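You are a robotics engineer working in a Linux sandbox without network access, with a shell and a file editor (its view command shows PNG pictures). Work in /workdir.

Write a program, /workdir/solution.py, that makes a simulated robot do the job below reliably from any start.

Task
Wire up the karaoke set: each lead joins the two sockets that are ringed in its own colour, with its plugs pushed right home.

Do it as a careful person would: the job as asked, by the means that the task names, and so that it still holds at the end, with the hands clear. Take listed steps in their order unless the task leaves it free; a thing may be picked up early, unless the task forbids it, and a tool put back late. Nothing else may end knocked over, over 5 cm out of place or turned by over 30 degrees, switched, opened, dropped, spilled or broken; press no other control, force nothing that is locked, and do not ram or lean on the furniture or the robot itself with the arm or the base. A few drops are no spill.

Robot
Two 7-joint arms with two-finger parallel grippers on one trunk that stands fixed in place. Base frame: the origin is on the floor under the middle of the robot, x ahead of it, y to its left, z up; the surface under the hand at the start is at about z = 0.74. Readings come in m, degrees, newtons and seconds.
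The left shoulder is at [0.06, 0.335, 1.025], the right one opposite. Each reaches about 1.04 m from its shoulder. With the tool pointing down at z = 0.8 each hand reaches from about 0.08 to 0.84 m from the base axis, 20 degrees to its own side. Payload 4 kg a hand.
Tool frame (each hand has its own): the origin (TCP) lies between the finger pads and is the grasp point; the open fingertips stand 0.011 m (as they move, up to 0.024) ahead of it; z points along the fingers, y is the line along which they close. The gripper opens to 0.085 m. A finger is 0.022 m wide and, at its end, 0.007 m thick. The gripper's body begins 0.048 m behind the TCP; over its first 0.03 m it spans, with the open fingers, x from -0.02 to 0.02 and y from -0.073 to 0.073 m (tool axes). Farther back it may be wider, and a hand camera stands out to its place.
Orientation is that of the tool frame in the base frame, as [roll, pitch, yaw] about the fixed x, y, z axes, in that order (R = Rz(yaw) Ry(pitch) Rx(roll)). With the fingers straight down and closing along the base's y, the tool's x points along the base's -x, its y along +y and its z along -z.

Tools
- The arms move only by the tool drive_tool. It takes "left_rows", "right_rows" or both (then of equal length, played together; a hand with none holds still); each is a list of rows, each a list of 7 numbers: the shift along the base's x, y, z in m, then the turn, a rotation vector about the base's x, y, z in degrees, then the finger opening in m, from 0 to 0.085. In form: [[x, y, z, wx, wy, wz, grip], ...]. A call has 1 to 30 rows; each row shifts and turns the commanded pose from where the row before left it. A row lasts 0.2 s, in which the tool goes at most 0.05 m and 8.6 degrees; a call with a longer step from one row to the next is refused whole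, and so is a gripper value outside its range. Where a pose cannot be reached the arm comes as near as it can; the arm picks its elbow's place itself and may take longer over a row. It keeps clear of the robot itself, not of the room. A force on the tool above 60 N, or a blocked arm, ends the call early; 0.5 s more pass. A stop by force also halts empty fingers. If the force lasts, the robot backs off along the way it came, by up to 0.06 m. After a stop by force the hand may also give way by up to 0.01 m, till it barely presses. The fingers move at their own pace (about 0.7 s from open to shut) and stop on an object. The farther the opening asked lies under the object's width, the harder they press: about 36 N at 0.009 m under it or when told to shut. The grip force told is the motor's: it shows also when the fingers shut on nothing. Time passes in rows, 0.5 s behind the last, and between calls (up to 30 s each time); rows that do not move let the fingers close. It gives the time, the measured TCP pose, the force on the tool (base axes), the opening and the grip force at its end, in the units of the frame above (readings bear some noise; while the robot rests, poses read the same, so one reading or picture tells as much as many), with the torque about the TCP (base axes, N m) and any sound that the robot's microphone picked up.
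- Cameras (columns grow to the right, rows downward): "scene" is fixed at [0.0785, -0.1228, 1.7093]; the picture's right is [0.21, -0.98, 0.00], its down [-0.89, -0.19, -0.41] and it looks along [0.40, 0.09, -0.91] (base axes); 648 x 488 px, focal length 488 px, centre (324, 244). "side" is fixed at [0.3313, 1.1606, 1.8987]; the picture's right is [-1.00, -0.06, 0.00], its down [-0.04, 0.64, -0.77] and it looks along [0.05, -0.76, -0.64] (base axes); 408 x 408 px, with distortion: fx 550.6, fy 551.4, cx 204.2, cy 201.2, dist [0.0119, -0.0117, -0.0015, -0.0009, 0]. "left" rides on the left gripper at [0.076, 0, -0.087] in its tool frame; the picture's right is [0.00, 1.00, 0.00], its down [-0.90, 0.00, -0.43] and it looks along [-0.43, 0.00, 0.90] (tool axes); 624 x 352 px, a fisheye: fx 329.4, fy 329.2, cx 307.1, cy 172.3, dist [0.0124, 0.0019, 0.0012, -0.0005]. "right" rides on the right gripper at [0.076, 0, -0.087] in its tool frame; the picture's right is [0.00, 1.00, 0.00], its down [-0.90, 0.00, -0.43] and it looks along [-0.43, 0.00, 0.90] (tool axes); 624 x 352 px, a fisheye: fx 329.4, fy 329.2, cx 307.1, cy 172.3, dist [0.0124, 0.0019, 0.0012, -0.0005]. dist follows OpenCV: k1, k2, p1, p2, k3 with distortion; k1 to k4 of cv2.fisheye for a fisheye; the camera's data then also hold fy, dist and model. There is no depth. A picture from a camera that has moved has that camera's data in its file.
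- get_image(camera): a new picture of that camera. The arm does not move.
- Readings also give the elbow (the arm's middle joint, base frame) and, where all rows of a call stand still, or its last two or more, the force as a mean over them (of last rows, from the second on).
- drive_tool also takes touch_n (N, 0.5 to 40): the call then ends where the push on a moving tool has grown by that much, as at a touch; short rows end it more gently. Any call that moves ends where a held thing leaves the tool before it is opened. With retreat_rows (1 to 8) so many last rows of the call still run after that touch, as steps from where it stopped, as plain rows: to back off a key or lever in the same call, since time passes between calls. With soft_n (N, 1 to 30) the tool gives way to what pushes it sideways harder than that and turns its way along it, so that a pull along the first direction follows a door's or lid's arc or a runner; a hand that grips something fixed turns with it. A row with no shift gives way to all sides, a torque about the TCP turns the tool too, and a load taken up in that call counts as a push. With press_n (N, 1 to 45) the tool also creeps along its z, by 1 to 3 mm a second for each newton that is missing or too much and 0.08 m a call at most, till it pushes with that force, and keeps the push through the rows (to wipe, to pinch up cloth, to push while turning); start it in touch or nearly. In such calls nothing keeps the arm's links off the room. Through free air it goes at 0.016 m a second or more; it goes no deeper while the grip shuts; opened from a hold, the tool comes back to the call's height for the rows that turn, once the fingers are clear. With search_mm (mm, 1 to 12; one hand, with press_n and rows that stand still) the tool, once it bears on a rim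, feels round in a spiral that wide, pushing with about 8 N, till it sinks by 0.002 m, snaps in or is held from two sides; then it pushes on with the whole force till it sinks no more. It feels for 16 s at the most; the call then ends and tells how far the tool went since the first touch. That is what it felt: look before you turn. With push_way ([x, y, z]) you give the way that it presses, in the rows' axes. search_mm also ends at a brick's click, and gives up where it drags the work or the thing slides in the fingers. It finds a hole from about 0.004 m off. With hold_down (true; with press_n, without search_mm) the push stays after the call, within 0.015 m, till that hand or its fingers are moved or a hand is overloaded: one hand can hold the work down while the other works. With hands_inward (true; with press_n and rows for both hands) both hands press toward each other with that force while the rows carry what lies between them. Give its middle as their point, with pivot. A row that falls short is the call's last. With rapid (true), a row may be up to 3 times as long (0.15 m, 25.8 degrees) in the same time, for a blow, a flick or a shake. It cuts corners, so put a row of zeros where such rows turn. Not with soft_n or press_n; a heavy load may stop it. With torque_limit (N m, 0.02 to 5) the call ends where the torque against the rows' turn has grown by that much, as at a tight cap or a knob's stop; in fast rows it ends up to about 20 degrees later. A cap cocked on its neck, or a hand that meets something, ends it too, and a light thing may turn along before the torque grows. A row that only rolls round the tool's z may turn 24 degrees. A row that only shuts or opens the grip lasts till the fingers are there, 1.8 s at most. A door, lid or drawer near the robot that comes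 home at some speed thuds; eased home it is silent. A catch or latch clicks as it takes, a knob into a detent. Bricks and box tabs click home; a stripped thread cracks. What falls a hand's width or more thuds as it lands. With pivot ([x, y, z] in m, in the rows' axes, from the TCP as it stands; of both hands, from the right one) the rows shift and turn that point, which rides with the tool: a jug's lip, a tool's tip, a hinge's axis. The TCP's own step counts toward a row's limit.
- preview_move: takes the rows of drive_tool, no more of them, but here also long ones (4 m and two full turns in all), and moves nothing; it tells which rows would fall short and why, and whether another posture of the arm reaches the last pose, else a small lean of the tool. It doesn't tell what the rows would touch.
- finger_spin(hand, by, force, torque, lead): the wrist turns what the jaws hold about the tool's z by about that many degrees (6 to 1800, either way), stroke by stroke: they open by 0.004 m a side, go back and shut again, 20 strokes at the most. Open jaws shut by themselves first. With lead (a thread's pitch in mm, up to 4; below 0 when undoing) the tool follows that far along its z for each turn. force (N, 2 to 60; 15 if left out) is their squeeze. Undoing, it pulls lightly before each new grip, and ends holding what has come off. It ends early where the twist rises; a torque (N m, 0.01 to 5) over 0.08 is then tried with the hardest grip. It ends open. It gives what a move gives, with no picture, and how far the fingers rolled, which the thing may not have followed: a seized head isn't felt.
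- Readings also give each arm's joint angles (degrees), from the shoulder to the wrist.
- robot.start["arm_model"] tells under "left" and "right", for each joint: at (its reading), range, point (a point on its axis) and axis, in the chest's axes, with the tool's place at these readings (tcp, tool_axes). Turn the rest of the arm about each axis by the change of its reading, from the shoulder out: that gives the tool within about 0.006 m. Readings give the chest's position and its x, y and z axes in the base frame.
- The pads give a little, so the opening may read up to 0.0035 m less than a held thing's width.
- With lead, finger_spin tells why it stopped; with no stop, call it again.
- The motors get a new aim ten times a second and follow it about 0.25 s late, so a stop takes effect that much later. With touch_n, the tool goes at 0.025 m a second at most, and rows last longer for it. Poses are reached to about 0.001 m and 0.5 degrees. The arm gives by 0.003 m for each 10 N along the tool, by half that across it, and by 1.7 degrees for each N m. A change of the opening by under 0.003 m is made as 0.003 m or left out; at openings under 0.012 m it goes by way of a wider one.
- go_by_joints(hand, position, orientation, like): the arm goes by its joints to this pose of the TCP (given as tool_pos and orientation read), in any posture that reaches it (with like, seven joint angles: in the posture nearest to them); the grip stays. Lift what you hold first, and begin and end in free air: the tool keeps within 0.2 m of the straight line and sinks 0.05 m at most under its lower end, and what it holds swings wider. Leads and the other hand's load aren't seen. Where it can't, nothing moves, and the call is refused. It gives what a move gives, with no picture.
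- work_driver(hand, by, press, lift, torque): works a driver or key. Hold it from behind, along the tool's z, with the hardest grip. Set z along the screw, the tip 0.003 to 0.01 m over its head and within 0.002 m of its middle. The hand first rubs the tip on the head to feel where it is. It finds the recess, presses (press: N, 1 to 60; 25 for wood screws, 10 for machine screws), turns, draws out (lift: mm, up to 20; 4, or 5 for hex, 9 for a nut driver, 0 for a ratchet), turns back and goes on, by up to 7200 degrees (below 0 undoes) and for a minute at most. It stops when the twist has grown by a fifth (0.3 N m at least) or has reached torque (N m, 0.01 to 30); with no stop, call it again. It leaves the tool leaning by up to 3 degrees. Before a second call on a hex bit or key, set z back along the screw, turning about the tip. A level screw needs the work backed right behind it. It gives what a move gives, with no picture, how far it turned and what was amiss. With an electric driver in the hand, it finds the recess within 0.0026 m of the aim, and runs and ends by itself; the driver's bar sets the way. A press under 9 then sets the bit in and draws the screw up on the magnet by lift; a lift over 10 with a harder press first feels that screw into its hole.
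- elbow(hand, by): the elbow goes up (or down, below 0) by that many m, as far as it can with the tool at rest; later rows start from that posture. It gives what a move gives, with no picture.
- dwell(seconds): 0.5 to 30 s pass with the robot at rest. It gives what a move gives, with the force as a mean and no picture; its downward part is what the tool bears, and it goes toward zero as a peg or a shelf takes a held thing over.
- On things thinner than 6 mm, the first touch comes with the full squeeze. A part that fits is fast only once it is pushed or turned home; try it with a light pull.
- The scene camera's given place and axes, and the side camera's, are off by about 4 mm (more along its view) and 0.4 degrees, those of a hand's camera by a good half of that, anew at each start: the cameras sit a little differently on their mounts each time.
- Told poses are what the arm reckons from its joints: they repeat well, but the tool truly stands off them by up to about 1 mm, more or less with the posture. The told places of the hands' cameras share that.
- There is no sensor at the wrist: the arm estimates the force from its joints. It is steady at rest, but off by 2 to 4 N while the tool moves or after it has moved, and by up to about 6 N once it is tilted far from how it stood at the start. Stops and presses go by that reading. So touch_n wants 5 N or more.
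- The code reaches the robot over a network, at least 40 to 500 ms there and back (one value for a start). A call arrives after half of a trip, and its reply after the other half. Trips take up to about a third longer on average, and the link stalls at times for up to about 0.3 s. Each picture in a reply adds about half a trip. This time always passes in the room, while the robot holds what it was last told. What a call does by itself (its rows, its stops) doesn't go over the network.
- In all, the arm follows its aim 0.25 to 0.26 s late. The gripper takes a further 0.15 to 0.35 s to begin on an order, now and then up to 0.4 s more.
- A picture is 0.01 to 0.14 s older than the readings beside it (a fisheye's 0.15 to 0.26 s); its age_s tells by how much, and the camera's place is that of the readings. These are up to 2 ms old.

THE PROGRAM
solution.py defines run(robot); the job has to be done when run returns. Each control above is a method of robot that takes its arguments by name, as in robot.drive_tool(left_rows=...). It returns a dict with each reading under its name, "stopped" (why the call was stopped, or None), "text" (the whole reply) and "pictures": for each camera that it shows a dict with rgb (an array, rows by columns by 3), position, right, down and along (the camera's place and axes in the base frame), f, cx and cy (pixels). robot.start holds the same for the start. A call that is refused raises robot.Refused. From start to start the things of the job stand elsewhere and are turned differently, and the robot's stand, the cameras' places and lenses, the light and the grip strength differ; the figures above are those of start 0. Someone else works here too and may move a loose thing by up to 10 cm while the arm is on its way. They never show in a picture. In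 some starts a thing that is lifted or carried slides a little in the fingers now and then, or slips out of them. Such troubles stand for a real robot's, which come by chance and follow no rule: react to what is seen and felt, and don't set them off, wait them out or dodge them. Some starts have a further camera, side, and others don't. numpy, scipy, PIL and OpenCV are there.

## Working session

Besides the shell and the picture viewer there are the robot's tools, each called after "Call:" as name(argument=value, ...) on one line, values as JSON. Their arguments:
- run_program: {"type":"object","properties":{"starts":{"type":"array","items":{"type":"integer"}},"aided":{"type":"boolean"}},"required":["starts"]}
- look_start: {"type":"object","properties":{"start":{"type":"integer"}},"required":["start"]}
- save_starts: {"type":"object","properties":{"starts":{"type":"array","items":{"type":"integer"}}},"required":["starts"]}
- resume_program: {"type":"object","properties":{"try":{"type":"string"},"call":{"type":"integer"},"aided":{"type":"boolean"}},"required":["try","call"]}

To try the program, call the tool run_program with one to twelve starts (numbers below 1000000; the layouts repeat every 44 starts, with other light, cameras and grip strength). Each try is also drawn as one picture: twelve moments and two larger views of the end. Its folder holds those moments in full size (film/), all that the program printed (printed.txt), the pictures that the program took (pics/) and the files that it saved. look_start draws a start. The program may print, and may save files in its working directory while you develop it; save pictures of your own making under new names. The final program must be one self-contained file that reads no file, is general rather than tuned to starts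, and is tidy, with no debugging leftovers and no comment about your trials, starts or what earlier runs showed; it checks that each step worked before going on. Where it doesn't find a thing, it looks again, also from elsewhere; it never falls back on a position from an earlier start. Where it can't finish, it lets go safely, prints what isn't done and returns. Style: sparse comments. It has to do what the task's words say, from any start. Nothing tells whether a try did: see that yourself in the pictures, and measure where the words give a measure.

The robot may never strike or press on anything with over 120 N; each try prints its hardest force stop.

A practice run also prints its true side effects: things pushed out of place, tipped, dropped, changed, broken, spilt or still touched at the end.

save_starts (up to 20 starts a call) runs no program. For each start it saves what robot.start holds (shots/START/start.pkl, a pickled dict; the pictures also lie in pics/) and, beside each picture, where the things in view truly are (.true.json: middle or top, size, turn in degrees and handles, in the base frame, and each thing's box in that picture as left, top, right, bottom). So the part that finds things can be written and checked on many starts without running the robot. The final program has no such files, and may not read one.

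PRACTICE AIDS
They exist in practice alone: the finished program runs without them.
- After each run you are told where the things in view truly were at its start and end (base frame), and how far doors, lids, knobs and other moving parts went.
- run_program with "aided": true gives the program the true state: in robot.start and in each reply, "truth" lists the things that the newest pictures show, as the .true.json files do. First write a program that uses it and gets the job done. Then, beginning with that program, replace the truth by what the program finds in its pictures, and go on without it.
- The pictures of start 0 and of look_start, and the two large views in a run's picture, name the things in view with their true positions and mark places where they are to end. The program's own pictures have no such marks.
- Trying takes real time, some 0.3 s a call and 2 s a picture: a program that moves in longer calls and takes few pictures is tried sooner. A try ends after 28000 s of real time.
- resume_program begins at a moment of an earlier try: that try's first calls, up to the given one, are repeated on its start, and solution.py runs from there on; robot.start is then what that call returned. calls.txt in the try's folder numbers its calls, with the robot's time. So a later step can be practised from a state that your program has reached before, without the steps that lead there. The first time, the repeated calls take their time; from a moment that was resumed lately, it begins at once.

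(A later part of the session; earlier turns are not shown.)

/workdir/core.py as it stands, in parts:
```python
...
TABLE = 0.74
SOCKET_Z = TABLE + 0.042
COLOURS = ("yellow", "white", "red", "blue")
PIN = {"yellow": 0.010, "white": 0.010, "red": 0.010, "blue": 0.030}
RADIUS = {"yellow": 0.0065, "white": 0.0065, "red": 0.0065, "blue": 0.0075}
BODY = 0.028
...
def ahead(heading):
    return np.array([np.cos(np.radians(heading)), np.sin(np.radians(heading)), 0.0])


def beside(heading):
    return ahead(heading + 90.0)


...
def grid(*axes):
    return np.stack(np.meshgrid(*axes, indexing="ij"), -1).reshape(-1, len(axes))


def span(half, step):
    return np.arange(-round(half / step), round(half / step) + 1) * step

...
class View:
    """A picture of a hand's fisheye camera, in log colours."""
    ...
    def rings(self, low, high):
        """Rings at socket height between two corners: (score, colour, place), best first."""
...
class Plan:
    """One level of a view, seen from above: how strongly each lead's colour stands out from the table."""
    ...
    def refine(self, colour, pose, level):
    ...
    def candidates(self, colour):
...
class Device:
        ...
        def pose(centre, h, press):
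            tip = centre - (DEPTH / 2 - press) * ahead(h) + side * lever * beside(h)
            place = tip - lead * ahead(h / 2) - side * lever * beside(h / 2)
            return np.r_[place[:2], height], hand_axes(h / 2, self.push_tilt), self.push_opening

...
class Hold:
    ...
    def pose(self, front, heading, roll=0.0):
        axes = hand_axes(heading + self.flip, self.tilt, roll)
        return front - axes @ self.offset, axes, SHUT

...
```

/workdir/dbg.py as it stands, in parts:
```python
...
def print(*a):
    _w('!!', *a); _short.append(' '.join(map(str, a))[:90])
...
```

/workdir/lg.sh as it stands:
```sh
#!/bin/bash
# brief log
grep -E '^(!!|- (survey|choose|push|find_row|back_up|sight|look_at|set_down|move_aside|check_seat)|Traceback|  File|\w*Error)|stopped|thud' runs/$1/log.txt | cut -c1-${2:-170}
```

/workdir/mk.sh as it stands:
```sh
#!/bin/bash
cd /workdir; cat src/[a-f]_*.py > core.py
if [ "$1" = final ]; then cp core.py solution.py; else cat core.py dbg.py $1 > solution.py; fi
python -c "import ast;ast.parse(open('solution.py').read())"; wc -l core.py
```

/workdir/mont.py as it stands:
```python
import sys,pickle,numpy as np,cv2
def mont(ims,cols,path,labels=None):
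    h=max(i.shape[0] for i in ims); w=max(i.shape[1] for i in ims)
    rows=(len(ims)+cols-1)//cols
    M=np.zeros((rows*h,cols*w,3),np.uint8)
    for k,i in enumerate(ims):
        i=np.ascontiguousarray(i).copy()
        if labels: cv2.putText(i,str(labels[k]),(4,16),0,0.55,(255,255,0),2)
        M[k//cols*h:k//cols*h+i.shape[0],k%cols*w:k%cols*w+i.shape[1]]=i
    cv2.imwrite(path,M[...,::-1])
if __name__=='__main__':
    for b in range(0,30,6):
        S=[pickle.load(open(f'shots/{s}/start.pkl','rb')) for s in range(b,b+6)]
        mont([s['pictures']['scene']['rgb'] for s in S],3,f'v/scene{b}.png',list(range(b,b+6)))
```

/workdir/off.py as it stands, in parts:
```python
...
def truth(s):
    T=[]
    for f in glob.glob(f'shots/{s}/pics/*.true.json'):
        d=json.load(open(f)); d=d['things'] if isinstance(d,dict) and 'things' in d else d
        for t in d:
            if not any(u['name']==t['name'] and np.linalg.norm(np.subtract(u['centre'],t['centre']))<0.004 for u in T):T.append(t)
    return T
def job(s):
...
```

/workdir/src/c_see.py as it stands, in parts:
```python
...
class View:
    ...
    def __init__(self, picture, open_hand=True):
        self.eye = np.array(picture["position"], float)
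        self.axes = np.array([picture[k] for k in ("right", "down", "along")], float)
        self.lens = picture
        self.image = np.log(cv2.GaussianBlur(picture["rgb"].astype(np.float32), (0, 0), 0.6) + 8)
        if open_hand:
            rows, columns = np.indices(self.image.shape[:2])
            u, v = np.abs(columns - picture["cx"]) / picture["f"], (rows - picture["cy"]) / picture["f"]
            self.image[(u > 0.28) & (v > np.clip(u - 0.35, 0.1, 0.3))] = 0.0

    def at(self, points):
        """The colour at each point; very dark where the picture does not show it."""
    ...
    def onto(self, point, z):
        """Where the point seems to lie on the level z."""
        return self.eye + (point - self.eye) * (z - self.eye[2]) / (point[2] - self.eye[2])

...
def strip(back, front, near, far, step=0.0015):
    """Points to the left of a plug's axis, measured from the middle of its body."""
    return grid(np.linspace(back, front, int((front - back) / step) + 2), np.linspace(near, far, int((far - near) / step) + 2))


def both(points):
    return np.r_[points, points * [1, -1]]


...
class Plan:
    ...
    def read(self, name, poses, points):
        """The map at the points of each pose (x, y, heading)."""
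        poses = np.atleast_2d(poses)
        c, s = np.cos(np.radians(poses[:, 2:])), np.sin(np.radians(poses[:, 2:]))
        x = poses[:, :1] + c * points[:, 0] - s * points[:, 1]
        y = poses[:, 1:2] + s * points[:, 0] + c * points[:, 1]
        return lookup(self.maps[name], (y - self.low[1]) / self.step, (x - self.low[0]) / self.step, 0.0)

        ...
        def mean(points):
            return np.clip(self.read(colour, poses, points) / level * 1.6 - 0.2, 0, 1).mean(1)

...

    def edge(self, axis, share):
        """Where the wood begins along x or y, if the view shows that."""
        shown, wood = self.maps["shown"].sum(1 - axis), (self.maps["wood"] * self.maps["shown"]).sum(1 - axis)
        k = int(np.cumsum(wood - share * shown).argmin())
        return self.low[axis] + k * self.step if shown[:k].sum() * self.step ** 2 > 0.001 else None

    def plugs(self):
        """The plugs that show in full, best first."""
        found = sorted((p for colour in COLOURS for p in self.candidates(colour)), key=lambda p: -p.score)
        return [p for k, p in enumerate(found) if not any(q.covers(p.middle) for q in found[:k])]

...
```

View /workdir/runs/016_start1/film.png

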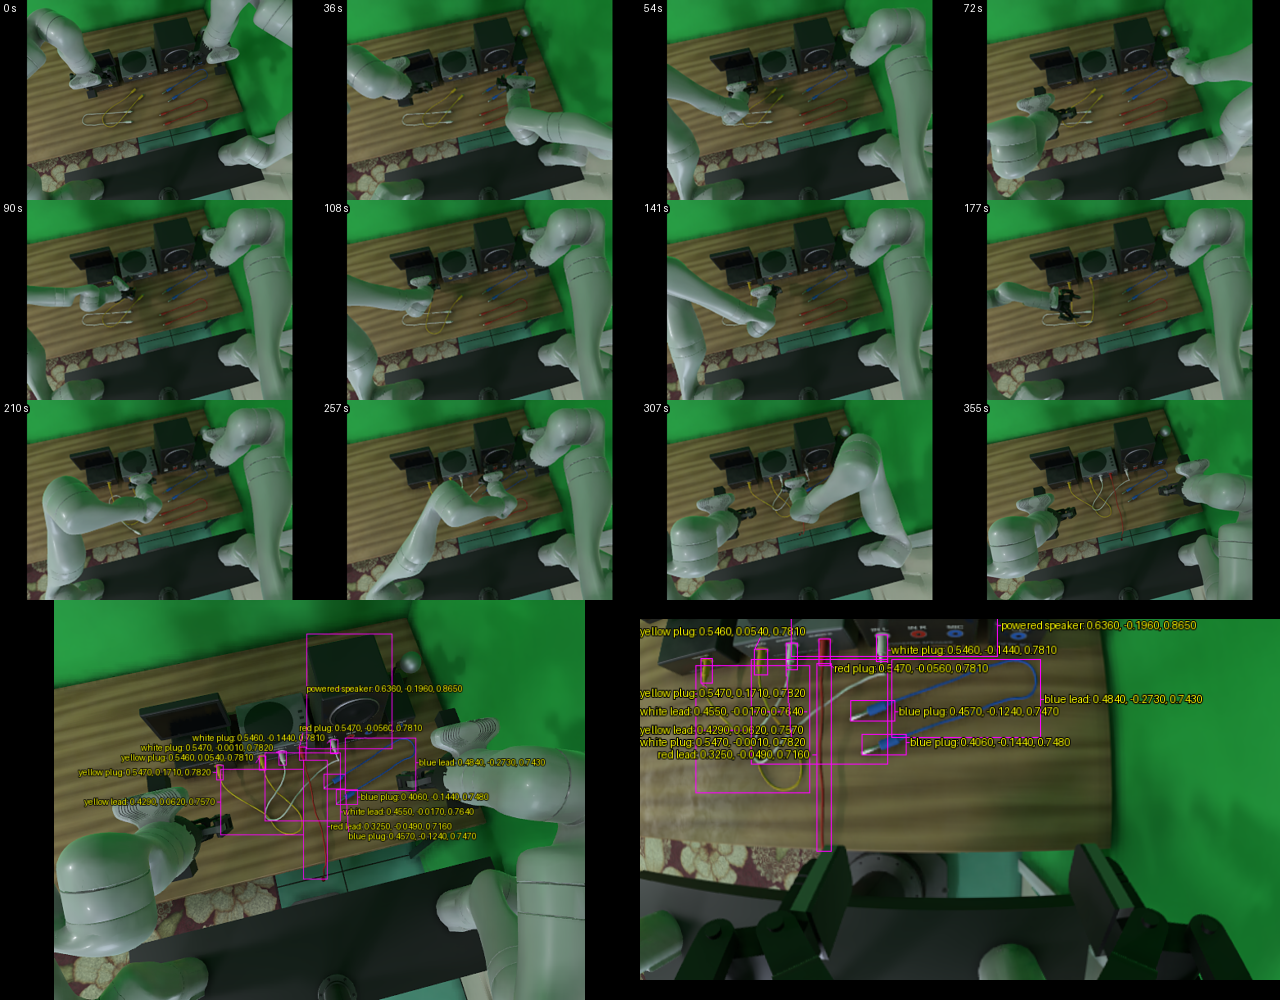

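```bash
cd /workdir; ./lg.sh 016_start1 330; cat > t3.py <<'EOF'
from off import *
for s in range(30):
    try: j,P=job(s)
    except Exception as e: print(s,'err',e); continue
    print(s,j.face,j.middle,' '.join(f'{p.colour[0]}({j.face-p.middle[0]:.3f},{p.middle[1]-j.middle:.2f},{p.heading:.0f})' for p in sorted(P,key=lambda p:p.colour)))
EOF
python t3.py
```

```text
- find_row None [] cpu 2.9 ('[<screen [0.5444, 0.2014] h3.4> <player [0.5625, 0.0025] h0.2> <speaker [0.5611, -0.1958] h0.1> <microphone [0.5613, -0.3384] h1.2>]', 'wall', np.float64(-0.488), 'edge', 0.15) 
- sight 1 [<screen [0.5459, 0.199] h3.6>] cpu 0.0  
12 back_up l dr t 56.3 [0.5468, 0.2036, 0.7734] [-179.5, -39.5, -0.2] F [-3.9, -1.2, 0.5] g 0.0851 0.1  stopped in row 6 (left hand): the force on the tool changed by as much as was asked; the commanded pose now lies on the row's line, as far along as the tool got ["stopped in row 6 (left hand): the force on the tool changed by 
- sight 1 [<screen [0.564, 0.2034] h0.3>] cpu 0.0  
- back_up None [<screen [0.564, 0.2034] h0.0>] cpu 0.3  
- sight 1 [<microphone [0.5609, -0.3395] h0.3>] cpu 0.0  
- back_up None [<microphone [0.5609, -0.3395] h0.0>] cpu 0.1  
- survey [<yellow [0.4655, 0.0138] h-57 s0.79> <yellow [0.5122, 0.0443] h-56 s0.75> <white [0.3338, 0.1021] h-101 s0.87> <white [0.3884, 0.0925] h-101 s0.68> <red [0.3338, -0.059] h99 s0.80> <blue [0.4555, -0.1202] h111 s0.75> <blue [0.4043, -0.1395] h111 s0.71>] [] cpu 1.5  
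- choose [left 35 <yellow@screen [0.564, 0.1734]>] [] cpu 0.2  
- look_at <yellow [0.5132, 0.0435] h-57 s0.98> [] cpu 0.2  
- push True [] cpu 0.0  
- survey [<yellow [0.4638, 0.016] h-56 s0.79> <white [0.3336, 0.099] h-101 s0.77> <white [0.388, 0.0907] h-101 s0.67> <red [0.3338, -0.0592] h99 s0.81> <blue [0.4555, -0.1201] h111 s0.76> <blue [0.4043, -0.1395] h112 s0.70>] [] cpu 1.8  
- choose [left 45 <yellow@player [0.5624, 0.0575]>] [] cpu 0.1  
- look_at <yellow [0.4647, 0.0158] h-55 s0.98> [] cpu 0.2  
- push True [] cpu 0.0  
- survey [<white [0.3881, 0.0901] h-101 s0.86> <white [0.3354, 0.1015] h-100 s0.79> <red [0.3337, -0.059] h99 s0.81> <blue [0.4555, -0.1201] h111 s0.76> <blue [0.4044, -0.1396] h112 s0.71>] [] cpu 2.0  
- choose None [] cpu 0.0  
- choose None [] cpu 0.2  
- choose [left 45 <white@player [0.5636, -0.0]>] [] cpu 0.2  
- look_at <white [0.3878, 0.0892] h-100 s0.93> [] cpu 0.2  
- push True [] cpu 0.0  
- survey [<white [0.2618, 0.0694] h-134 s0.78> <red [0.3338, -0.0592] h99 s0.80> <blue [0.4555, -0.1202] h111 s0.75> <blue [0.4043, -0.1395] h112 s0.70>] [] cpu 1.8  
- choose [left 52 <white@speaker [0.561, -0.1418]>] [] cpu 0.2  
- look_at <white [0.2631, 0.0701] h-133 s0.67> [] cpu 0.2  
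- push True [] cpu 0.0  
- survey [<red [0.3338, -0.059] h99 s0.81> <blue [0.4555, -0.1202] h111 s0.76> <blue [0.4044, -0.1397] h112 s0.71>] [] cpu 1.8  
- choose None [] cpu 0.0  
- choose None [] cpu 0.2  
- choose [right 45 <red@player [0.5638, -0.0556]>] [] cpu 0.2  
- look_at <red [0.3345, -0.0575] h99 s0.90> [] cpu 0.6  
- push True [] cpu 0.0  
- survey [<blue [0.4045, -0.1373] h112 s0.74> <blue [0.4558, -0.1177] h111 s0.75>] [] cpu 1.8  
- choose None [] cpu 0.0  
- choose None [] cpu 0.3  
!! no plug can be taken
- survey [<blue [0.4554, -0.1178] h112 s0.71> <blue [0.4044, -0.1377] h112 s0.69>] [] cpu 1.9  
- choose None [] cpu 0.0  
- choose None [] cpu 0.3  
!! no plug can be taken
- survey [<red [0.2478, -0.0516] h165 s0.50> <blue [0.4559, -0.1178] h111 s0.76> <blue [0.4048, -0.1378] h112 s0.72>] [] cpu 2.2  
- choose None [] cpu 0.2  
- choose None [] cpu 0.0  
- choose None [] cpu 0.2  
!! no plug can be taken
- survey [<blue [0.4562, -0.1179] h111 s0.74> <blue [0.4053, -0.1376] h111 s0.73>] [] cpu 1.8  
- choose None [] cpu 0.0  
- choose None [] cpu 0.2  
!! no plug can be taken
!! Not done: the red socket of the speaker is still empty.
!! Not done: the blue socket of the speaker is still empty.
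!! Not done: the blue socket of the microphone is still empty.
0 0.61 -0.05 b(0.094,-0.22,97) b(0.039,-0.22,97) r(0.247,-0.18,113) r(0.197,-0.16,113) w(0.243,-0.05,-97) w(0.188,-0.06,-97) y(0.171,0.11,-92) y(0.116,0.11,-92)
1 0.56 0 b(0.150,-0.15,111) b(0.099,-0.13,111) r(0.279,-0.08,98) r(0.224,-0.07,98) w(0.224,0.11,-100) w(0.170,0.10,-100) y(0.105,0.02,-57) y(0.059,0.05,-57)
2 0.56 0 b(0.105,-0.14,77) b(0.051,-0.15,77) r(0.267,-0.08,73) r(0.214,-0.10,73) w(0.274,0.05,74) w(0.215,0.06,106) y(0.136,0.05,-96) y(0.085,0.05,-88)
3 0.61 0 b(0.082,-0.11,85) b(0.027,-0.12,85) r(0.227,-0.23,96) r(0.173,-0.23,96) w(0.227,0.14,-74) w(0.173,0.16,-74) y(0.139,-0.02,-57) y(0.093,0.01,-57)
4 err list index out of range
5 0.71 0 b(0.184,-0.09,95) b(0.130,-0.09,95) r(0.182,-0.21,70) r(0.131,-0.23,70) w(0.234,-0.01,-71) w(0.182,0.00,-71) y(0.126,0.02,-92) y(0.071,0.02,-92)
6 0.61 0 b(0.091,-0.15,85) b(0.037,-0.15,85) r(0.256,-0.12,63) r(0.207,-0.15,63) w(0.228,0.02,-73) w(0.176,0.03,-73) y(0.108,0.03,-92) y(0.053,0.02,-92)
7 0.66 0 b(0.096,-0.16,96) b(0.041,-0.15,96) r(0.128,-0.01,71) r(0.076,-0.03,71) w(0.265,0.07,-118) w(0.213,0.05,-111) y(0.120,0.06,-96) y(0.064,0.06,-92)
8 err list index out of range
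9 0.66 0 b(0.134,-0.21,78) b(0.081,-0.22,78) r(0.167,0.00,71) r(0.115,-0.01,71) w(0.273,0.09,-68) w(0.222,0.11,-68) y(0.120,0.09,-81) y(0.066,0.09,-81)
10 err list index out of range
11 0.66 0 b(0.086,-0.16,94) b(0.030,-0.16,94) r(0.268,-0.09,120) r(0.220,-0.06,120) w(0.223,0.04,-97) w(0.168,0.03,-97) y(0.156,0.12,-99) y(0.102,0.11,-99)
12 err list index out of range
13 0.61 -0.05 b(0.175,-0.03,101) b(0.121,-0.02,101) r(0.279,-0.06,100) r(0.225,-0.05,100) w(0.274,0.04,-79) w(0.220,0.05,-79) y(0.161,0.12,-94) y(0.106,0.11,-94)
14 0.61 -0.1 b(0.152,-0.10,84) b(0.098,-0.11,84) r(0.231,-0.18,65) r(0.182,-0.21,65) w(0.269,-0.04,-55) w(0.223,-0.00,-54) y(0.086,0.04,-65) y(0.036,0.07,-65)
15 0.66 0 b(0.166,-0.13,91) b(0.111,-0.13,91) r(0.234,-0.21,59) r(0.187,-0.24,59) w(0.265,0.01,-102) w(0.211,-0.00,-102) y(0.154,0.01,-130) y(0.112,-0.02,-130)
16 0.71 -0.1 b(0.147,-0.12,110) b(0.095,-0.10,110) r(0.254,-0.05,92) r(0.199,-0.05,92) w(0.259,0.01,-66) w(0.209,0.03,-66) y(0.140,0.06,-123) y(0.094,0.03,-123)
17 err list index out of range
18 err list index out of range
19 0.66 -0.1 b(0.121,-0.07,104) b(0.068,-0.06,104) r(0.250,-0.15,91) r(0.195,-0.15,91) w(0.241,-0.05,-96) w(0.186,-0.06,-96) y(0.160,0.05,-96) y(0.106,0.04,-96)
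20 0.66 0 b(0.116,-0.13,63) b(0.066,-0.15,62) r(0.158,-0.02,100) r(0.104,-0.01,100) w(0.273,0.10,-101) w(0.220,0.09,-100) y(0.132,0.10,-68) y(0.090,0.12,-64)
21 err list index out of range
22 0.61 -0.05 b(0.106,-0.19,113) b(0.056,-0.17,113) r(0.148,-0.01,62) r(0.099,-0.03,62) w(0.279,0.02,-80) w(0.225,0.03,-80) y(0.143,0.07,-62) y(0.094,0.10,-62)
23 err list index out of range
24 err list index out of range
25 0.66 0 b(0.109,-0.17,119) b(0.061,-0.14,119) r(0.250,-0.13,91) r(0.195,-0.13,91) w(0.222,-0.01,-80) w(0.168,0.00,-80) y(0.107,0.03,-86) y(0.052,0.03,-86)
26 err list index out of range
27 0.66 0 b(0.115,-0.17,97) b(0.060,-0.16,97) r(0.246,-0.10,96) r(0.191,-0.09,96) w(0.272,0.10,-62) w(0.224,0.13,-61) y(0.116,0.00,-59) y(0.069,0.03,-59)
28 0.71 0 b(0.135,-0.18,94) b(0.081,-0.17,94) r(0.242,-0.13,80) r(0.188,-0.14,80) w(0.224,-0.01,-104) w(0.170,-0.03,-104) y(0.109,0.09,-92) y(0.054,0.08,-92)
29 0.66 0 b(0.171,-0.11,93) b(0.115,-0.11,93) r(0.272,-0.18,111) r(0.221,-0.17,102) w(0.274,0.04,-85) w(0.219,0.04,-85) y(0.140,0.03,-107) y(0.088,0.02,-107)
```

```bash
cd /workdir; grep -nE 'plug_in (l|r) go|^- look_at|pick (l|r) dr' runs/016_start1/log.txt | cut -c1-175 | sed -n 14,60p
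```

```text
126:- look_at <white [0.3878, 0.0892] h-100 s0.93> [] cpu 0.2  
127:80 pick l dr t 178.8 [0.3929, 0.1169, 0.7792] [179.7, -45.1, -100.3] F [0.1, -1.6, -1.2] g 0.0304 0.1   
128:81 pick l dr t 180.0 [0.3933, 0.1164, 0.7651] [-179.6, -45.1, -100.3] F [1.3, -1.1, 1.0] g 0.0304 0.2   
129:82 pick l dr t 181.9 [0.3932, 0.1164, 0.7652] [-179.6, -45.1, -100.3] F [1.4, -1.0, 0.9] g 0.0129 31.2   
131:84 pick l dr t 183.6 [0.3939, 0.117, 0.8459] [-179.6, -45.1, -100.3] F [-1.3, -1.1, -2.7] g 0.0129 30.6   
134:85 plug_in l go t 187.8 [0.3757, 0.109, 0.838] [170.9, -15.0, -75.3] F [-0.5, 0.7, 0.1] g 0.0129 30.3 ([-16, 41, -54, 118, 27, 34, 25], 1.3)  
135:86 plug_in l go t 195.4 [0.4811, -0.0006, 0.841] [-179.7, -45.3, 0.1] F [-1.0, 1.3, -2.3] g 0.0129 30.6 ([47, 41, -17, 117, -82, -48, 35], 1.1)  
165:- look_at <white [0.2631, 0.0701] h-133 s0.67> [] cpu 0.2  
166:107 pick l dr t 231.9 [0.2821, 0.0915, 0.7788] [-180.0, -52.1, -133.2] F [-0.1, 0.0, -0.5] g 0.03 0.0   
167:108 pick l dr t 233.2 [0.2832, 0.0908, 0.7633] [179.9, -52.2, -133.3] F [-0.3, 0.7, 0.6] g 0.03 0.0   
168:109 pick l dr t 234.8 [0.2831, 0.0907, 0.7635] [179.5, -51.7, -132.9] F [-0.8, 0.0, 0.5] g 0.0129 30.9   
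170:111 pick l dr t 236.4 [0.2831, 0.091, 0.8442] [180.0, -51.9, -133.6] F [-1.4, 1.5, -0.7] g 0.0129 31.1   
173:112 plug_in l go t 239.7 [0.3069, 0.0685, 0.9439] [175.9, 0.7, 160.8] F [0.1, 0.2, -0.6] g 0.0129 30.4 ([2, 31, -69, 108, -145, -67, -66], 1.8)  
174:113 plug_in l go t 243.4 [0.4203, -0.0072, 0.8666] [156.9, -10.0, 89.3] F [0.0, 2.0, -1.6] g 0.0129 30.7 ([32, 42, -42, 101, -119, -63, -11], 0.5)  
175:114 plug_in l go t 247.5 [0.4769, -0.1416, 0.8388] [179.7, -51.5, 0.3] F [1.4, 0.8, -1.8] g 0.0129 31.3 ([60, 52, -15, 95, -92, -58, 44], 0.3)  
215:- look_at <red [0.3345, -0.0575] h99 s0.90> [] cpu 0.6  
216:141 pick r dr t 290.9 [0.3391, -0.0846, 0.7792] [179.9, -44.9, 99.0] F [-0.5, 0.6, -1.1] g 0.0304 0.0   
217:142 pick r dr t 292.1 [0.3388, -0.0848, 0.7663] [179.9, -44.9, 99.0] F [-0.6, 1.5, 0.5] g 0.0304 0.0   
218:143 pick r dr t 294.0 [0.3386, -0.0849, 0.7664] [179.9, -44.9, 98.5] F [-0.5, 1.1, 0.4] g 0.0129 31.1   
220:145 pick r dr t 295.6 [0.3386, -0.085, 0.8465] [179.8, -44.8, 98.6] F [0.4, 0.7, -2.4] g 0.0129 30.7   
223:146 plug_in r go t 300.1 [0.4254, -0.0403, 0.8662] [-168.9, -32.4, 44.8] F [-1.7, 0.1, -3.0] g 0.0129 31.1 ([9, 27, -20, 128, 89, -12, -68], 1.7)  
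224:147 plug_in r go t 303.4 [0.4344, -0.0138, 0.9358] [-156.6, -26.2, -12.9] F [-0.3, 0.7, -2.3] g 0.0129 30.9 ([17, 19, -34, 123, 73, 20, -120], 2.7)  
225:148 plug_in r go t 306.5 [0.4815, -0.0559, 0.8416] [180.0, -45.0, 0.1] F [-1.4, 1.3, -1.0] g 0.0129 30.4 ([37, 39, -22, 126, 108, 50, -152], 2.6)  
```

```bash
cd /workdir; cat > pv.py <<'EOF'
import sys,pickle,cv2,numpy as np
from mont import mont
def load(run):
    L=pickle.load(open(f'runs/{run}/log.pkl','rb'))
    for l in L: l[3]['rgb']=cv2.imdecode(l[3]['rgb'],1)
    return L
if __name__=='__main__':
    L=load(sys.argv[1])
    if len(sys.argv)==2:
        print(' '.join(f'{k}:{l[0]}{l[1].split(">")[-1][:6]}{l[2][0]}' for k,l in enumerate(L)))
    else:
        ks=[int(a) for a in sys.argv[2:]]
        mont([L[k][3]['rgb'] for k in ks],min(len(ks),2 if len(ks)<7 else 3),'v/m.png',[f'{k} {L[k][1]} {L[k][2]}' for k in ks])
EOF
python pv.py 016_start1
```

```text
0:2find_rl 1:4find_rr 2:8back_ul 3:15back_ul 4:18back_ur 5:20surveyl 6:21surveyr 7:23look_al 8:27pickl 9:32plug_il 10:47plug_il 11:49surveyl 12:50surveyr 13:52look_al 14:56pickl 15:60plug_il 16:74plug_il 17:76surveyl 18:77surveyr 19:79look_al 20:83pickl 21:88plug_il 22:101plug_il 23:103surveyl 24:104surveyr 25:106look_al 26:110pickl 27:116plug_il 28:134plug_il 29:136surveyl 30:137surveyr 31:140look_ar 32:144pickr 33:150plug_ir 34:164plug_ir 35:167surveyl 36:168surveyr 37:171surveyl 38:172surveyr 39:175surveyl 40:176surveyr 41:179surveyl 42:180surveyr
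```

```bash
cd /workdir; python pv.py 016_start1 29 30 33 34; python - <<'EOF'
from off import *
for t in truth(0):
    if 'plug' in t['name']: print(t['name'],t['size'])
EOF
```

```text
yellow plug [0.013, 0.013, 0.048]
yellow plug [0.013, 0.013, 0.048]
white plug [0.013, 0.013, 0.048]
white plug [0.013, 0.013, 0.048]
red plug [0.013, 0.013, 0.048]
red plug [0.013, 0.013, 0.048]
blue plug [0.015, 0.015, 0.068]
blue plug [0.015, 0.015, 0.068]
```

View /workdir/v/m.png

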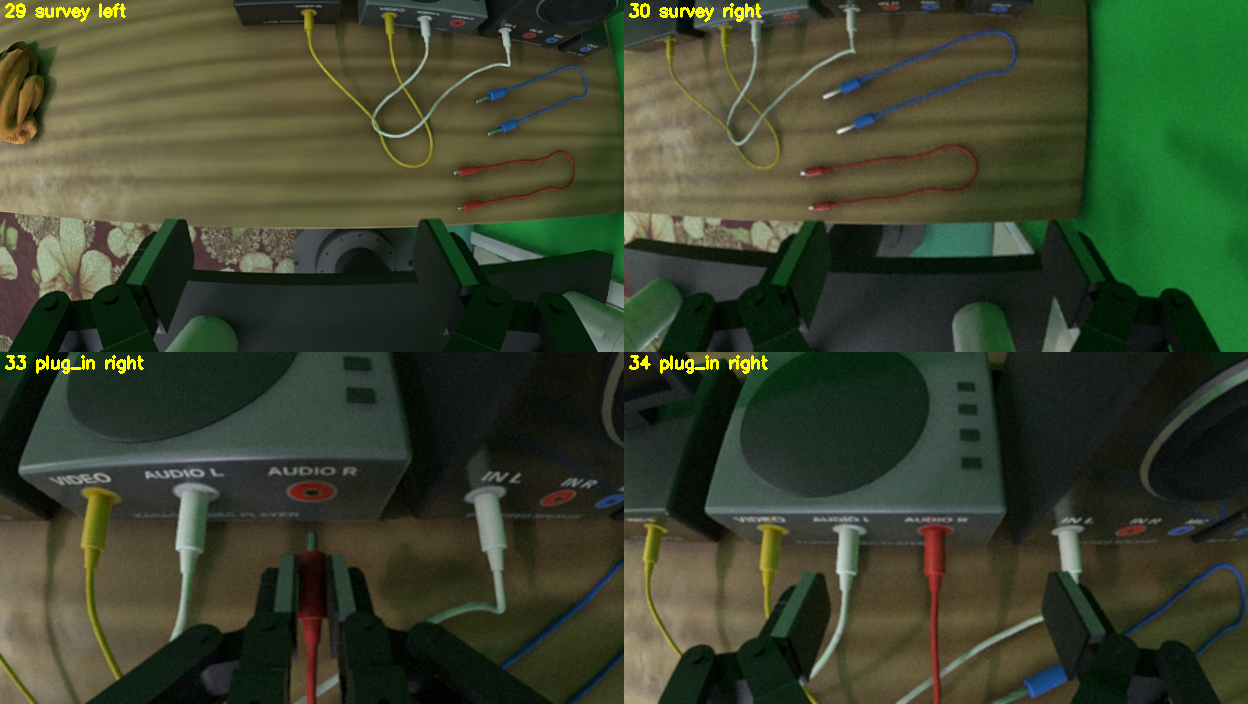

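```bash
cd /workdir; grep -nE 'push [lr] dr' runs/016_start1/log.txt | cut -c1-150 | sed -n 1,24p; grep -c . runs/016_start1/log.txt; grep -h -o "heard[^']*" runs/01[3-6]*/log.txt | sort | uniq -c
```

```text
56:34 plug_in>push l dr t 102.3 [0.5258, 0.1716, 0.8022] [-179.8, -35.0, -0.4] F [-1.0, 0.6, -0.8] g 0.0129 30.5   
57:35 plug_in>push l dr t 103.3 [0.5285, 0.1716, 0.8023] [-179.9, -35.6, 0.2] F [-3.2, 2.0, 1.9] g 0.0129 31.0   
58:36 plug_in>push l dr t 104.3 [0.5292, 0.1718, 0.8021] [179.9, -35.0, 0.0] F [-5.4, 3.0, 2.6] g 0.0129 30.5   
59:37 plug_in>push l dr t 105.4 [0.5308, 0.1718, 0.8013] [-180.0, -34.8, 0.1] F [-8.4, 4.8, 3.1] g 0.0129 31.1   
60:38 plug_in>push l dr t 106.4 [0.5319, 0.1717, 0.8004] [-179.7, -34.9, -0.3] F [-12.8, 5.2, 1.9] g 0.0129 31.1   
61:39 plug_in>push l dr t 107.5 [0.5319, 0.1715, 0.8004] [-179.6, -34.8, 0.0] F [-14.8, 5.4, 0.1] g 0.0129 30.3   
62:40 plug_in>push l dr t 108.5 [0.5323, 0.1718, 0.8004] [179.8, -34.7, 0.1] F [-19.4, 5.4, 0.0] g 0.0129 30.2   
63:41 plug_in>push l dr t 109.5 [0.5329, 0.1714, 0.8003] [-179.8, -35.0, -0.1] F [-22.0, 5.4, -1.3] g 0.0129 30.9   
64:42 plug_in>push l dr t 110.5 [0.5388, 0.1716, 0.8017] [180.0, -35.6, -0.2] F [-16.9, 5.9, -2.7] g 0.0129 30.7   ['heard: snap']
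65:43 plug_in>push l dr t 111.6 [0.5389, 0.1719, 0.8017] [180.0, -35.7, -0.4] F [-2.9, 0.7, -2.5] g 0.0129 30.8   
96:62 plug_in>push l dr t 145.2 [0.5234, 0.0583, 0.7997] [163.5, -44.3, 11.7] F [-0.1, -0.9, -0.5] g 0.0129 30.9   
97:63 plug_in>push l dr t 146.2 [0.5269, 0.0593, 0.8006] [163.3, -43.6, 12.0] F [-1.4, 1.4, -0.3] g 0.0129 30.7   
98:64 plug_in>push l dr t 147.3 [0.5282, 0.0592, 0.8008] [163.5, -43.6, 12.0] F [-2.9, 3.2, 0.5] g 0.0129 30.3   
99:65 plug_in>push l dr t 148.3 [0.5298, 0.0592, 0.7999] [162.9, -44.0, 12.0] F [-6.6, 4.8, 1.7] g 0.0129 31.2   
100:66 plug_in>push l dr t 149.3 [0.5318, 0.0582, 0.7992] [163.3, -43.7, 11.8] F [-7.5, 4.5, 0.4] g 0.0129 30.4   
101:67 plug_in>push l dr t 150.4 [0.5321, 0.0581, 0.7994] [163.5, -43.3, 11.5] F [-11.3, 4.3, -0.3] g 0.0129 31.2   
102:68 plug_in>push l dr t 151.4 [0.5325, 0.0582, 0.7991] [163.2, -43.7, 11.8] F [-14.2, 3.6, -0.7] g 0.0129 30.3   
103:69 plug_in>push l dr t 152.4 [0.5364, 0.0585, 0.7997] [163.2, -43.6, 11.8] F [-12.9, 3.1, -1.3] g 0.0129 30.5   ['heard: snap']
104:70 plug_in>push l dr t 153.4 [0.5363, 0.0585, 0.7997] [163.0, -43.8, 12.1] F [-2.4, 2.3, -1.5] g 0.0129 31.4   
140:90 plug_in>push l dr t 199.3 [0.5234, -0.0005, 0.8002] [-179.6, -45.1, -0.3] F [-0.3, 0.3, -2.6] g 0.0129 30.5   
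141:91 plug_in>push l dr t 200.3 [0.5258, -0.0011, 0.8012] [179.7, -45.0, 0.7] F [-1.1, 0.8, -1.9] g 0.0129 30.6   
142:92 plug_in>push l dr t 201.3 [0.5275, -0.0009, 0.801] [-179.4, -45.0, -0.4] F [-3.6, 1.0, -0.7] g 0.0129 30.6   
143:93 plug_in>push l dr t 202.4 [0.5287, -0.0008, 0.8007] [179.8, -45.2, 0.1] F [-6.5, 1.8, 0.9] g 0.0129 30.5   
144:94 plug_in>push l dr t 203.4 [0.5299, -0.0011, 0.801] [179.9, -44.8, 0.4] F [-8.9, 1.7, 1.1] g 0.0129 31.2   
303
     11 heard: snap
      1 heard: thud
```

```bash
cd /workdir; cat > t4.py <<'EOF'
from off import *
import pv,sys
for run in sys.argv[1:]:
  L=pv.load(run)
  for k,l in enumerate(L):
    if l[1].endswith('plug_in') and l[4][l[2]+'_grip_width']>.08:
        v=View(l[3]); v0=View(L[k-1][3],False)
        tcp=np.array(L[k-1][4][l[2]+'_tool_pos'])
        R=[r for r in v0.rings(tcp+[0,-.03,0],tcp+[.1,.03,0])]
        s,c,place=R[0]
        plan=Plan(v,place-[.14,.1,0],place+[.02,.1,0],SOCKET_Z,.0007)
        out=[(round(p.score,2),((place-p.front)*1000).round(1)[:2],round(p.heading)) for p in plan.candidates(c) if np.linalg.norm(p.middle-place)<.05]
        p=plan.refine(c,np.r_[place[0]-.014,place[1],0],.6)
        print(run,k,c,out,round(p.score,2),((place-p.front)*1000).round(1)[:2])
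EOF
python t4.py 016_start0 016_start1
```

```text
016_start0 7 yellow [(0.87, array([-5.2, -0.9]), 1)] 0.85 [-5.8 -0. ]
016_start0 13 white [] 0.4 [-1.2  0.3]
016_start0 19 white [(0.63, array([-6.5, -0.5]), 4)] 0.55 [-2.3  2.2]
016_start0 25 yellow [(0.86, array([-3.9, -0.8]), 1)] 0.91 [-4.1 -0.3]
016_start0 31 red [(0.71, array([-4.1, -1.3]), 1)] 0.5 [-4.7  0.1]
016_start0 37 red [(0.79, array([-3. , -0.9]), 1)] 0.88 [-3.5 -0.2]
016_start1 10 yellow [(0.84, array([-2.9, -1.8]), 2)] 0.88 [-3.4 -1.2]
016_start1 16 yellow [(0.89, array([-4. , -0.5]), 2)] 0.87 [-4.4  0.1]
016_start1 22 white [(0.5, array([-4.2, -2. ]), 4)] 0.41 [2.3 0.7]
016_start1 28 white [(0.64, array([-5.5, -1.4]), 4)] 0.52 [-0.4  1.6]
016_start1 34 red [(0.82, array([-4.1, -2.1]), 1)] 0.86 [-4.8 -1.5]
```

```bash
cd /workdir; python - <<'EOF'
import re
def sub(f,a,b):
    s=open(f).read(); assert s.count(a)==1,(f,a,s.count(a)); open(f,'w').write(s.replace(a,b))
sub('src/c_see.py','np.clip(u - 0.35, 0.1, 0.3)','np.clip(u - 0.335, 0.115, 0.3)')
sub('src/c_see.py','''    def edge(self, axis, share):''','''    def shoulder(self, colour, place, heading):
        """How far a plug that sticks in the socket at the place stands out from home; None if none shows."""
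        steps = grid(np.arange(-0.006, PIN[colour] + 0.004, 0.0005), span(0.004, 0.0005))
        poses = np.c_[(place - np.outer(BODY + steps[:, 0], ahead(heading)) + np.outer(steps[:, 1], beside(heading)))[:, :2], 0 * steps[:, 0] + heading]
        r = RADIUS[colour]
        level = max(0.45, float(np.percentile(self.read(colour, poses, strip(0.006, 0.012, 0, 0)), 80)))
        body, behind, flank = (np.clip(self.read(colour, poses, both(points)) / level, 0, 1).mean(1) for points in (
            strip(0.0005, 0.01, 0.003, r - 0.0005), strip(-0.008, -0.0005, 0.005, r), strip(0.0005, 0.01, r + 0.001, r + 0.003)))
        fit = body - 0.7 * behind - 0.5 * flank
        weight = np.maximum(fit - fit.max() + 0.03, 0)
        self.dbg = fit.max(), level
        return float(weight @ steps[:, 0] / weight.sum()) if fit.max() > 0.3 else None

    def cable_fit(self, colour, poses):
        """How much like a cable that runs back from each pose the map is."""
        on, off = (np.minimum(self.read(colour, poses, points), 0.7).mean(1)
                   for points in (both(strip(-0.015, -0.001, 0.0003, 0.001)), both(strip(-0.015, -0.001, 0.005, 0.006))))
        return on - 0.5 * off

    def on_cable(self, colour, pose, doubt):
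        """The piece of cable nearest to the pose, and how clear it is."""
        steps = grid(span(doubt, 0.0005), span(24, 3))
        poses = pose + np.c_[np.outer(steps[:, 0], beside(pose[2])[:2]), steps[:, 1]]
        fit = (self.cable_fit(colour, poses) + self.cable_fit(colour, poses + [0, 0, 180])) / 2
        k = (fit - 0.05 * np.abs(steps[:, 0]) / doubt).argmax()
        return poses[k], fit[k]

    def trace(self, colour, pose, length):
        """Poses every 5 mm along the cable that runs back from the pose."""
        poses, bends = [self.on_cable(colour, pose, 0.005)[0]], span(36, 3)
        while len(poses) * 0.005 < length:
            tries = poses[-1] + np.outer(bends, [0, 0, 1])
            fit = self.cable_fit(colour, tries) - 0.002 * np.abs(bends)
            if fit.max() < 0.08:
                break
            poses.append(tries[fit.argmax()] - 0.005 * ahead(tries[fit.argmax(), 2]))
        return np.array(poses)

    def edge(self, axis, share):''')
EOF
./mk.sh; cat > t4.py <<'EOF'
from off import *
import pv,sys
for run in sys.argv[1:]:
  L=pv.load(run)
  for k,l in enumerate(L):
    if l[1].endswith('plug_in') and l[4][l[2]+'_grip_width']>.08:
        v=View(l[3]); v0=View(L[k-1][3],False)
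        tcp=np.array(L[k-1][4][l[2]+'_tool_pos'])
        R=[r for r in v0.rings(tcp+[0,-.03,0],tcp+[.1,.03,0])]
        s,c,place=R[0]
        plan=Plan(v,place-[.14,.1,0],place+[.02,.1,0],SOCKET_Z,.0007)
        g=plan.shoulder(c,place,0); d=plan.dbg
        print(run,k,c,g and round(g*1000,1),np.round(d,2),'empty', [ (plan.shoulder(o,place+[0,.027,0],0),round(plan.dbg[0],2)) for o in COLOURS])
EOF
python t4.py 016_start0 016_start1
cat > t5.py <<'EOF'
from off import *
import pv,sys
from mont import mont
L=pv.load(sys.argv[1]); ims=[]
for k in map(int,sys.argv[2:]):
    l=L[k]; v=View(l[3]); T=l[5]
    plan=Plan(v,(.2,v.eye[1]-.35),(.62,v.eye[1]+.35),TABLE+.007)
    xs,ys=np.arange(.2,.62,.001),np.arange(v.eye[1]-.35,v.eye[1]+.35,.001)
    im=np.clip(np.exp(v.at(grid(xs,ys,[plan.z])).reshape(len(xs),len(ys),3))*1.3-8,0,255).astype(np.uint8)
    tr=[plan.trace(p.colour,p.pose-.03*ahead(p.heading),.4) for p in plan.plugs() if p.score>.5]
    for t in T:
        if t['name'].endswith('plug') and t['centre'][2]>.77:
            tr.append(plan.trace(t['name'][:-5],np.r_[v.onto(np.array(t['centre'])-[.03,0,0],plan.z)[:2],0],.45))
    for t in tr:
        for x,y,h in t: cv2.circle(im,(int((y-ys[0])*1000)+3,int((x-.2)*1000)+3),1,(255,0,255),-1)
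    ims.append(im[::-1,::-1])
mont(ims,2,'v/m.png')
EOF
python t5.py 016_start1 23 24 35 36
```

```text
1071 core.py
016_start0 7 yellow -1.0 [0.73 1.49] empty [(None, np.float32(0.03)), (None, np.float32(0.01)), (None, np.float32(0.06)), (None, np.float32(0.0))]
016_start0 13 white -1.2 [0.68 1.5 ] empty [(None, np.float32(0.01)), (None, np.float32(0.03)), (None, np.float32(0.01)), (None, np.float32(0.0))]
016_start0 19 white -0.9 [0.71 1.5 ] empty [(None, np.float32(0.02)), (None, np.float32(0.01)), (None, np.float32(0.02)), (None, np.float32(0.0))]
016_start0 25 yellow -0.4 [0.7  1.47] empty [(None, np.float32(0.0)), (None, np.float32(0.03)), (None, np.float32(0.03)), (None, np.float32(0.0))]
016_start0 31 red 1.8 [0.76 1.5 ] empty [(None, np.float32(0.03)), (None, np.float32(0.0)), (None, np.float32(0.06)), (None, np.float32(0.0))]
016_start0 37 red 0.8 [0.64 1.5 ] empty [(None, np.float32(0.02)), (None, np.float32(0.01)), (None, np.float32(0.03)), (None, np.float32(0.0))]
016_start1 10 yellow 0.8 [0.67 1.28] empty [(None, np.float32(0.02)), (None, np.float32(0.01)), (None, np.float32(0.02)), (None, np.float32(0.0))]
016_start1 16 yellow 1.1 [0.71 1.5 ] empty [(None, np.float32(0.01)), (None, np.float32(0.02)), (None, np.float32(0.03)), (None, np.float32(0.0))]
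016_start1 22 white 1.3 [0.71 1.5 ] empty [(None, np.float32(0.03)), (None, np.float32(0.02)), (None, np.float32(0.05)), (None, np.float32(0.0))]
016_start1 28 white 0.8 [0.72 1.5 ] empty [(None, np.float32(0.02)), (None, np.float32(0.02)), (None, np.float32(0.04)), (None, np.float32(0.0))]
016_start1 34 red 0.5 [0.65 1.5 ] empty [(None, np.float32(0.01)), (None, np.float32(0.03)), (None, np.float32(0.05)), (None, np.float32(0.0))]
```

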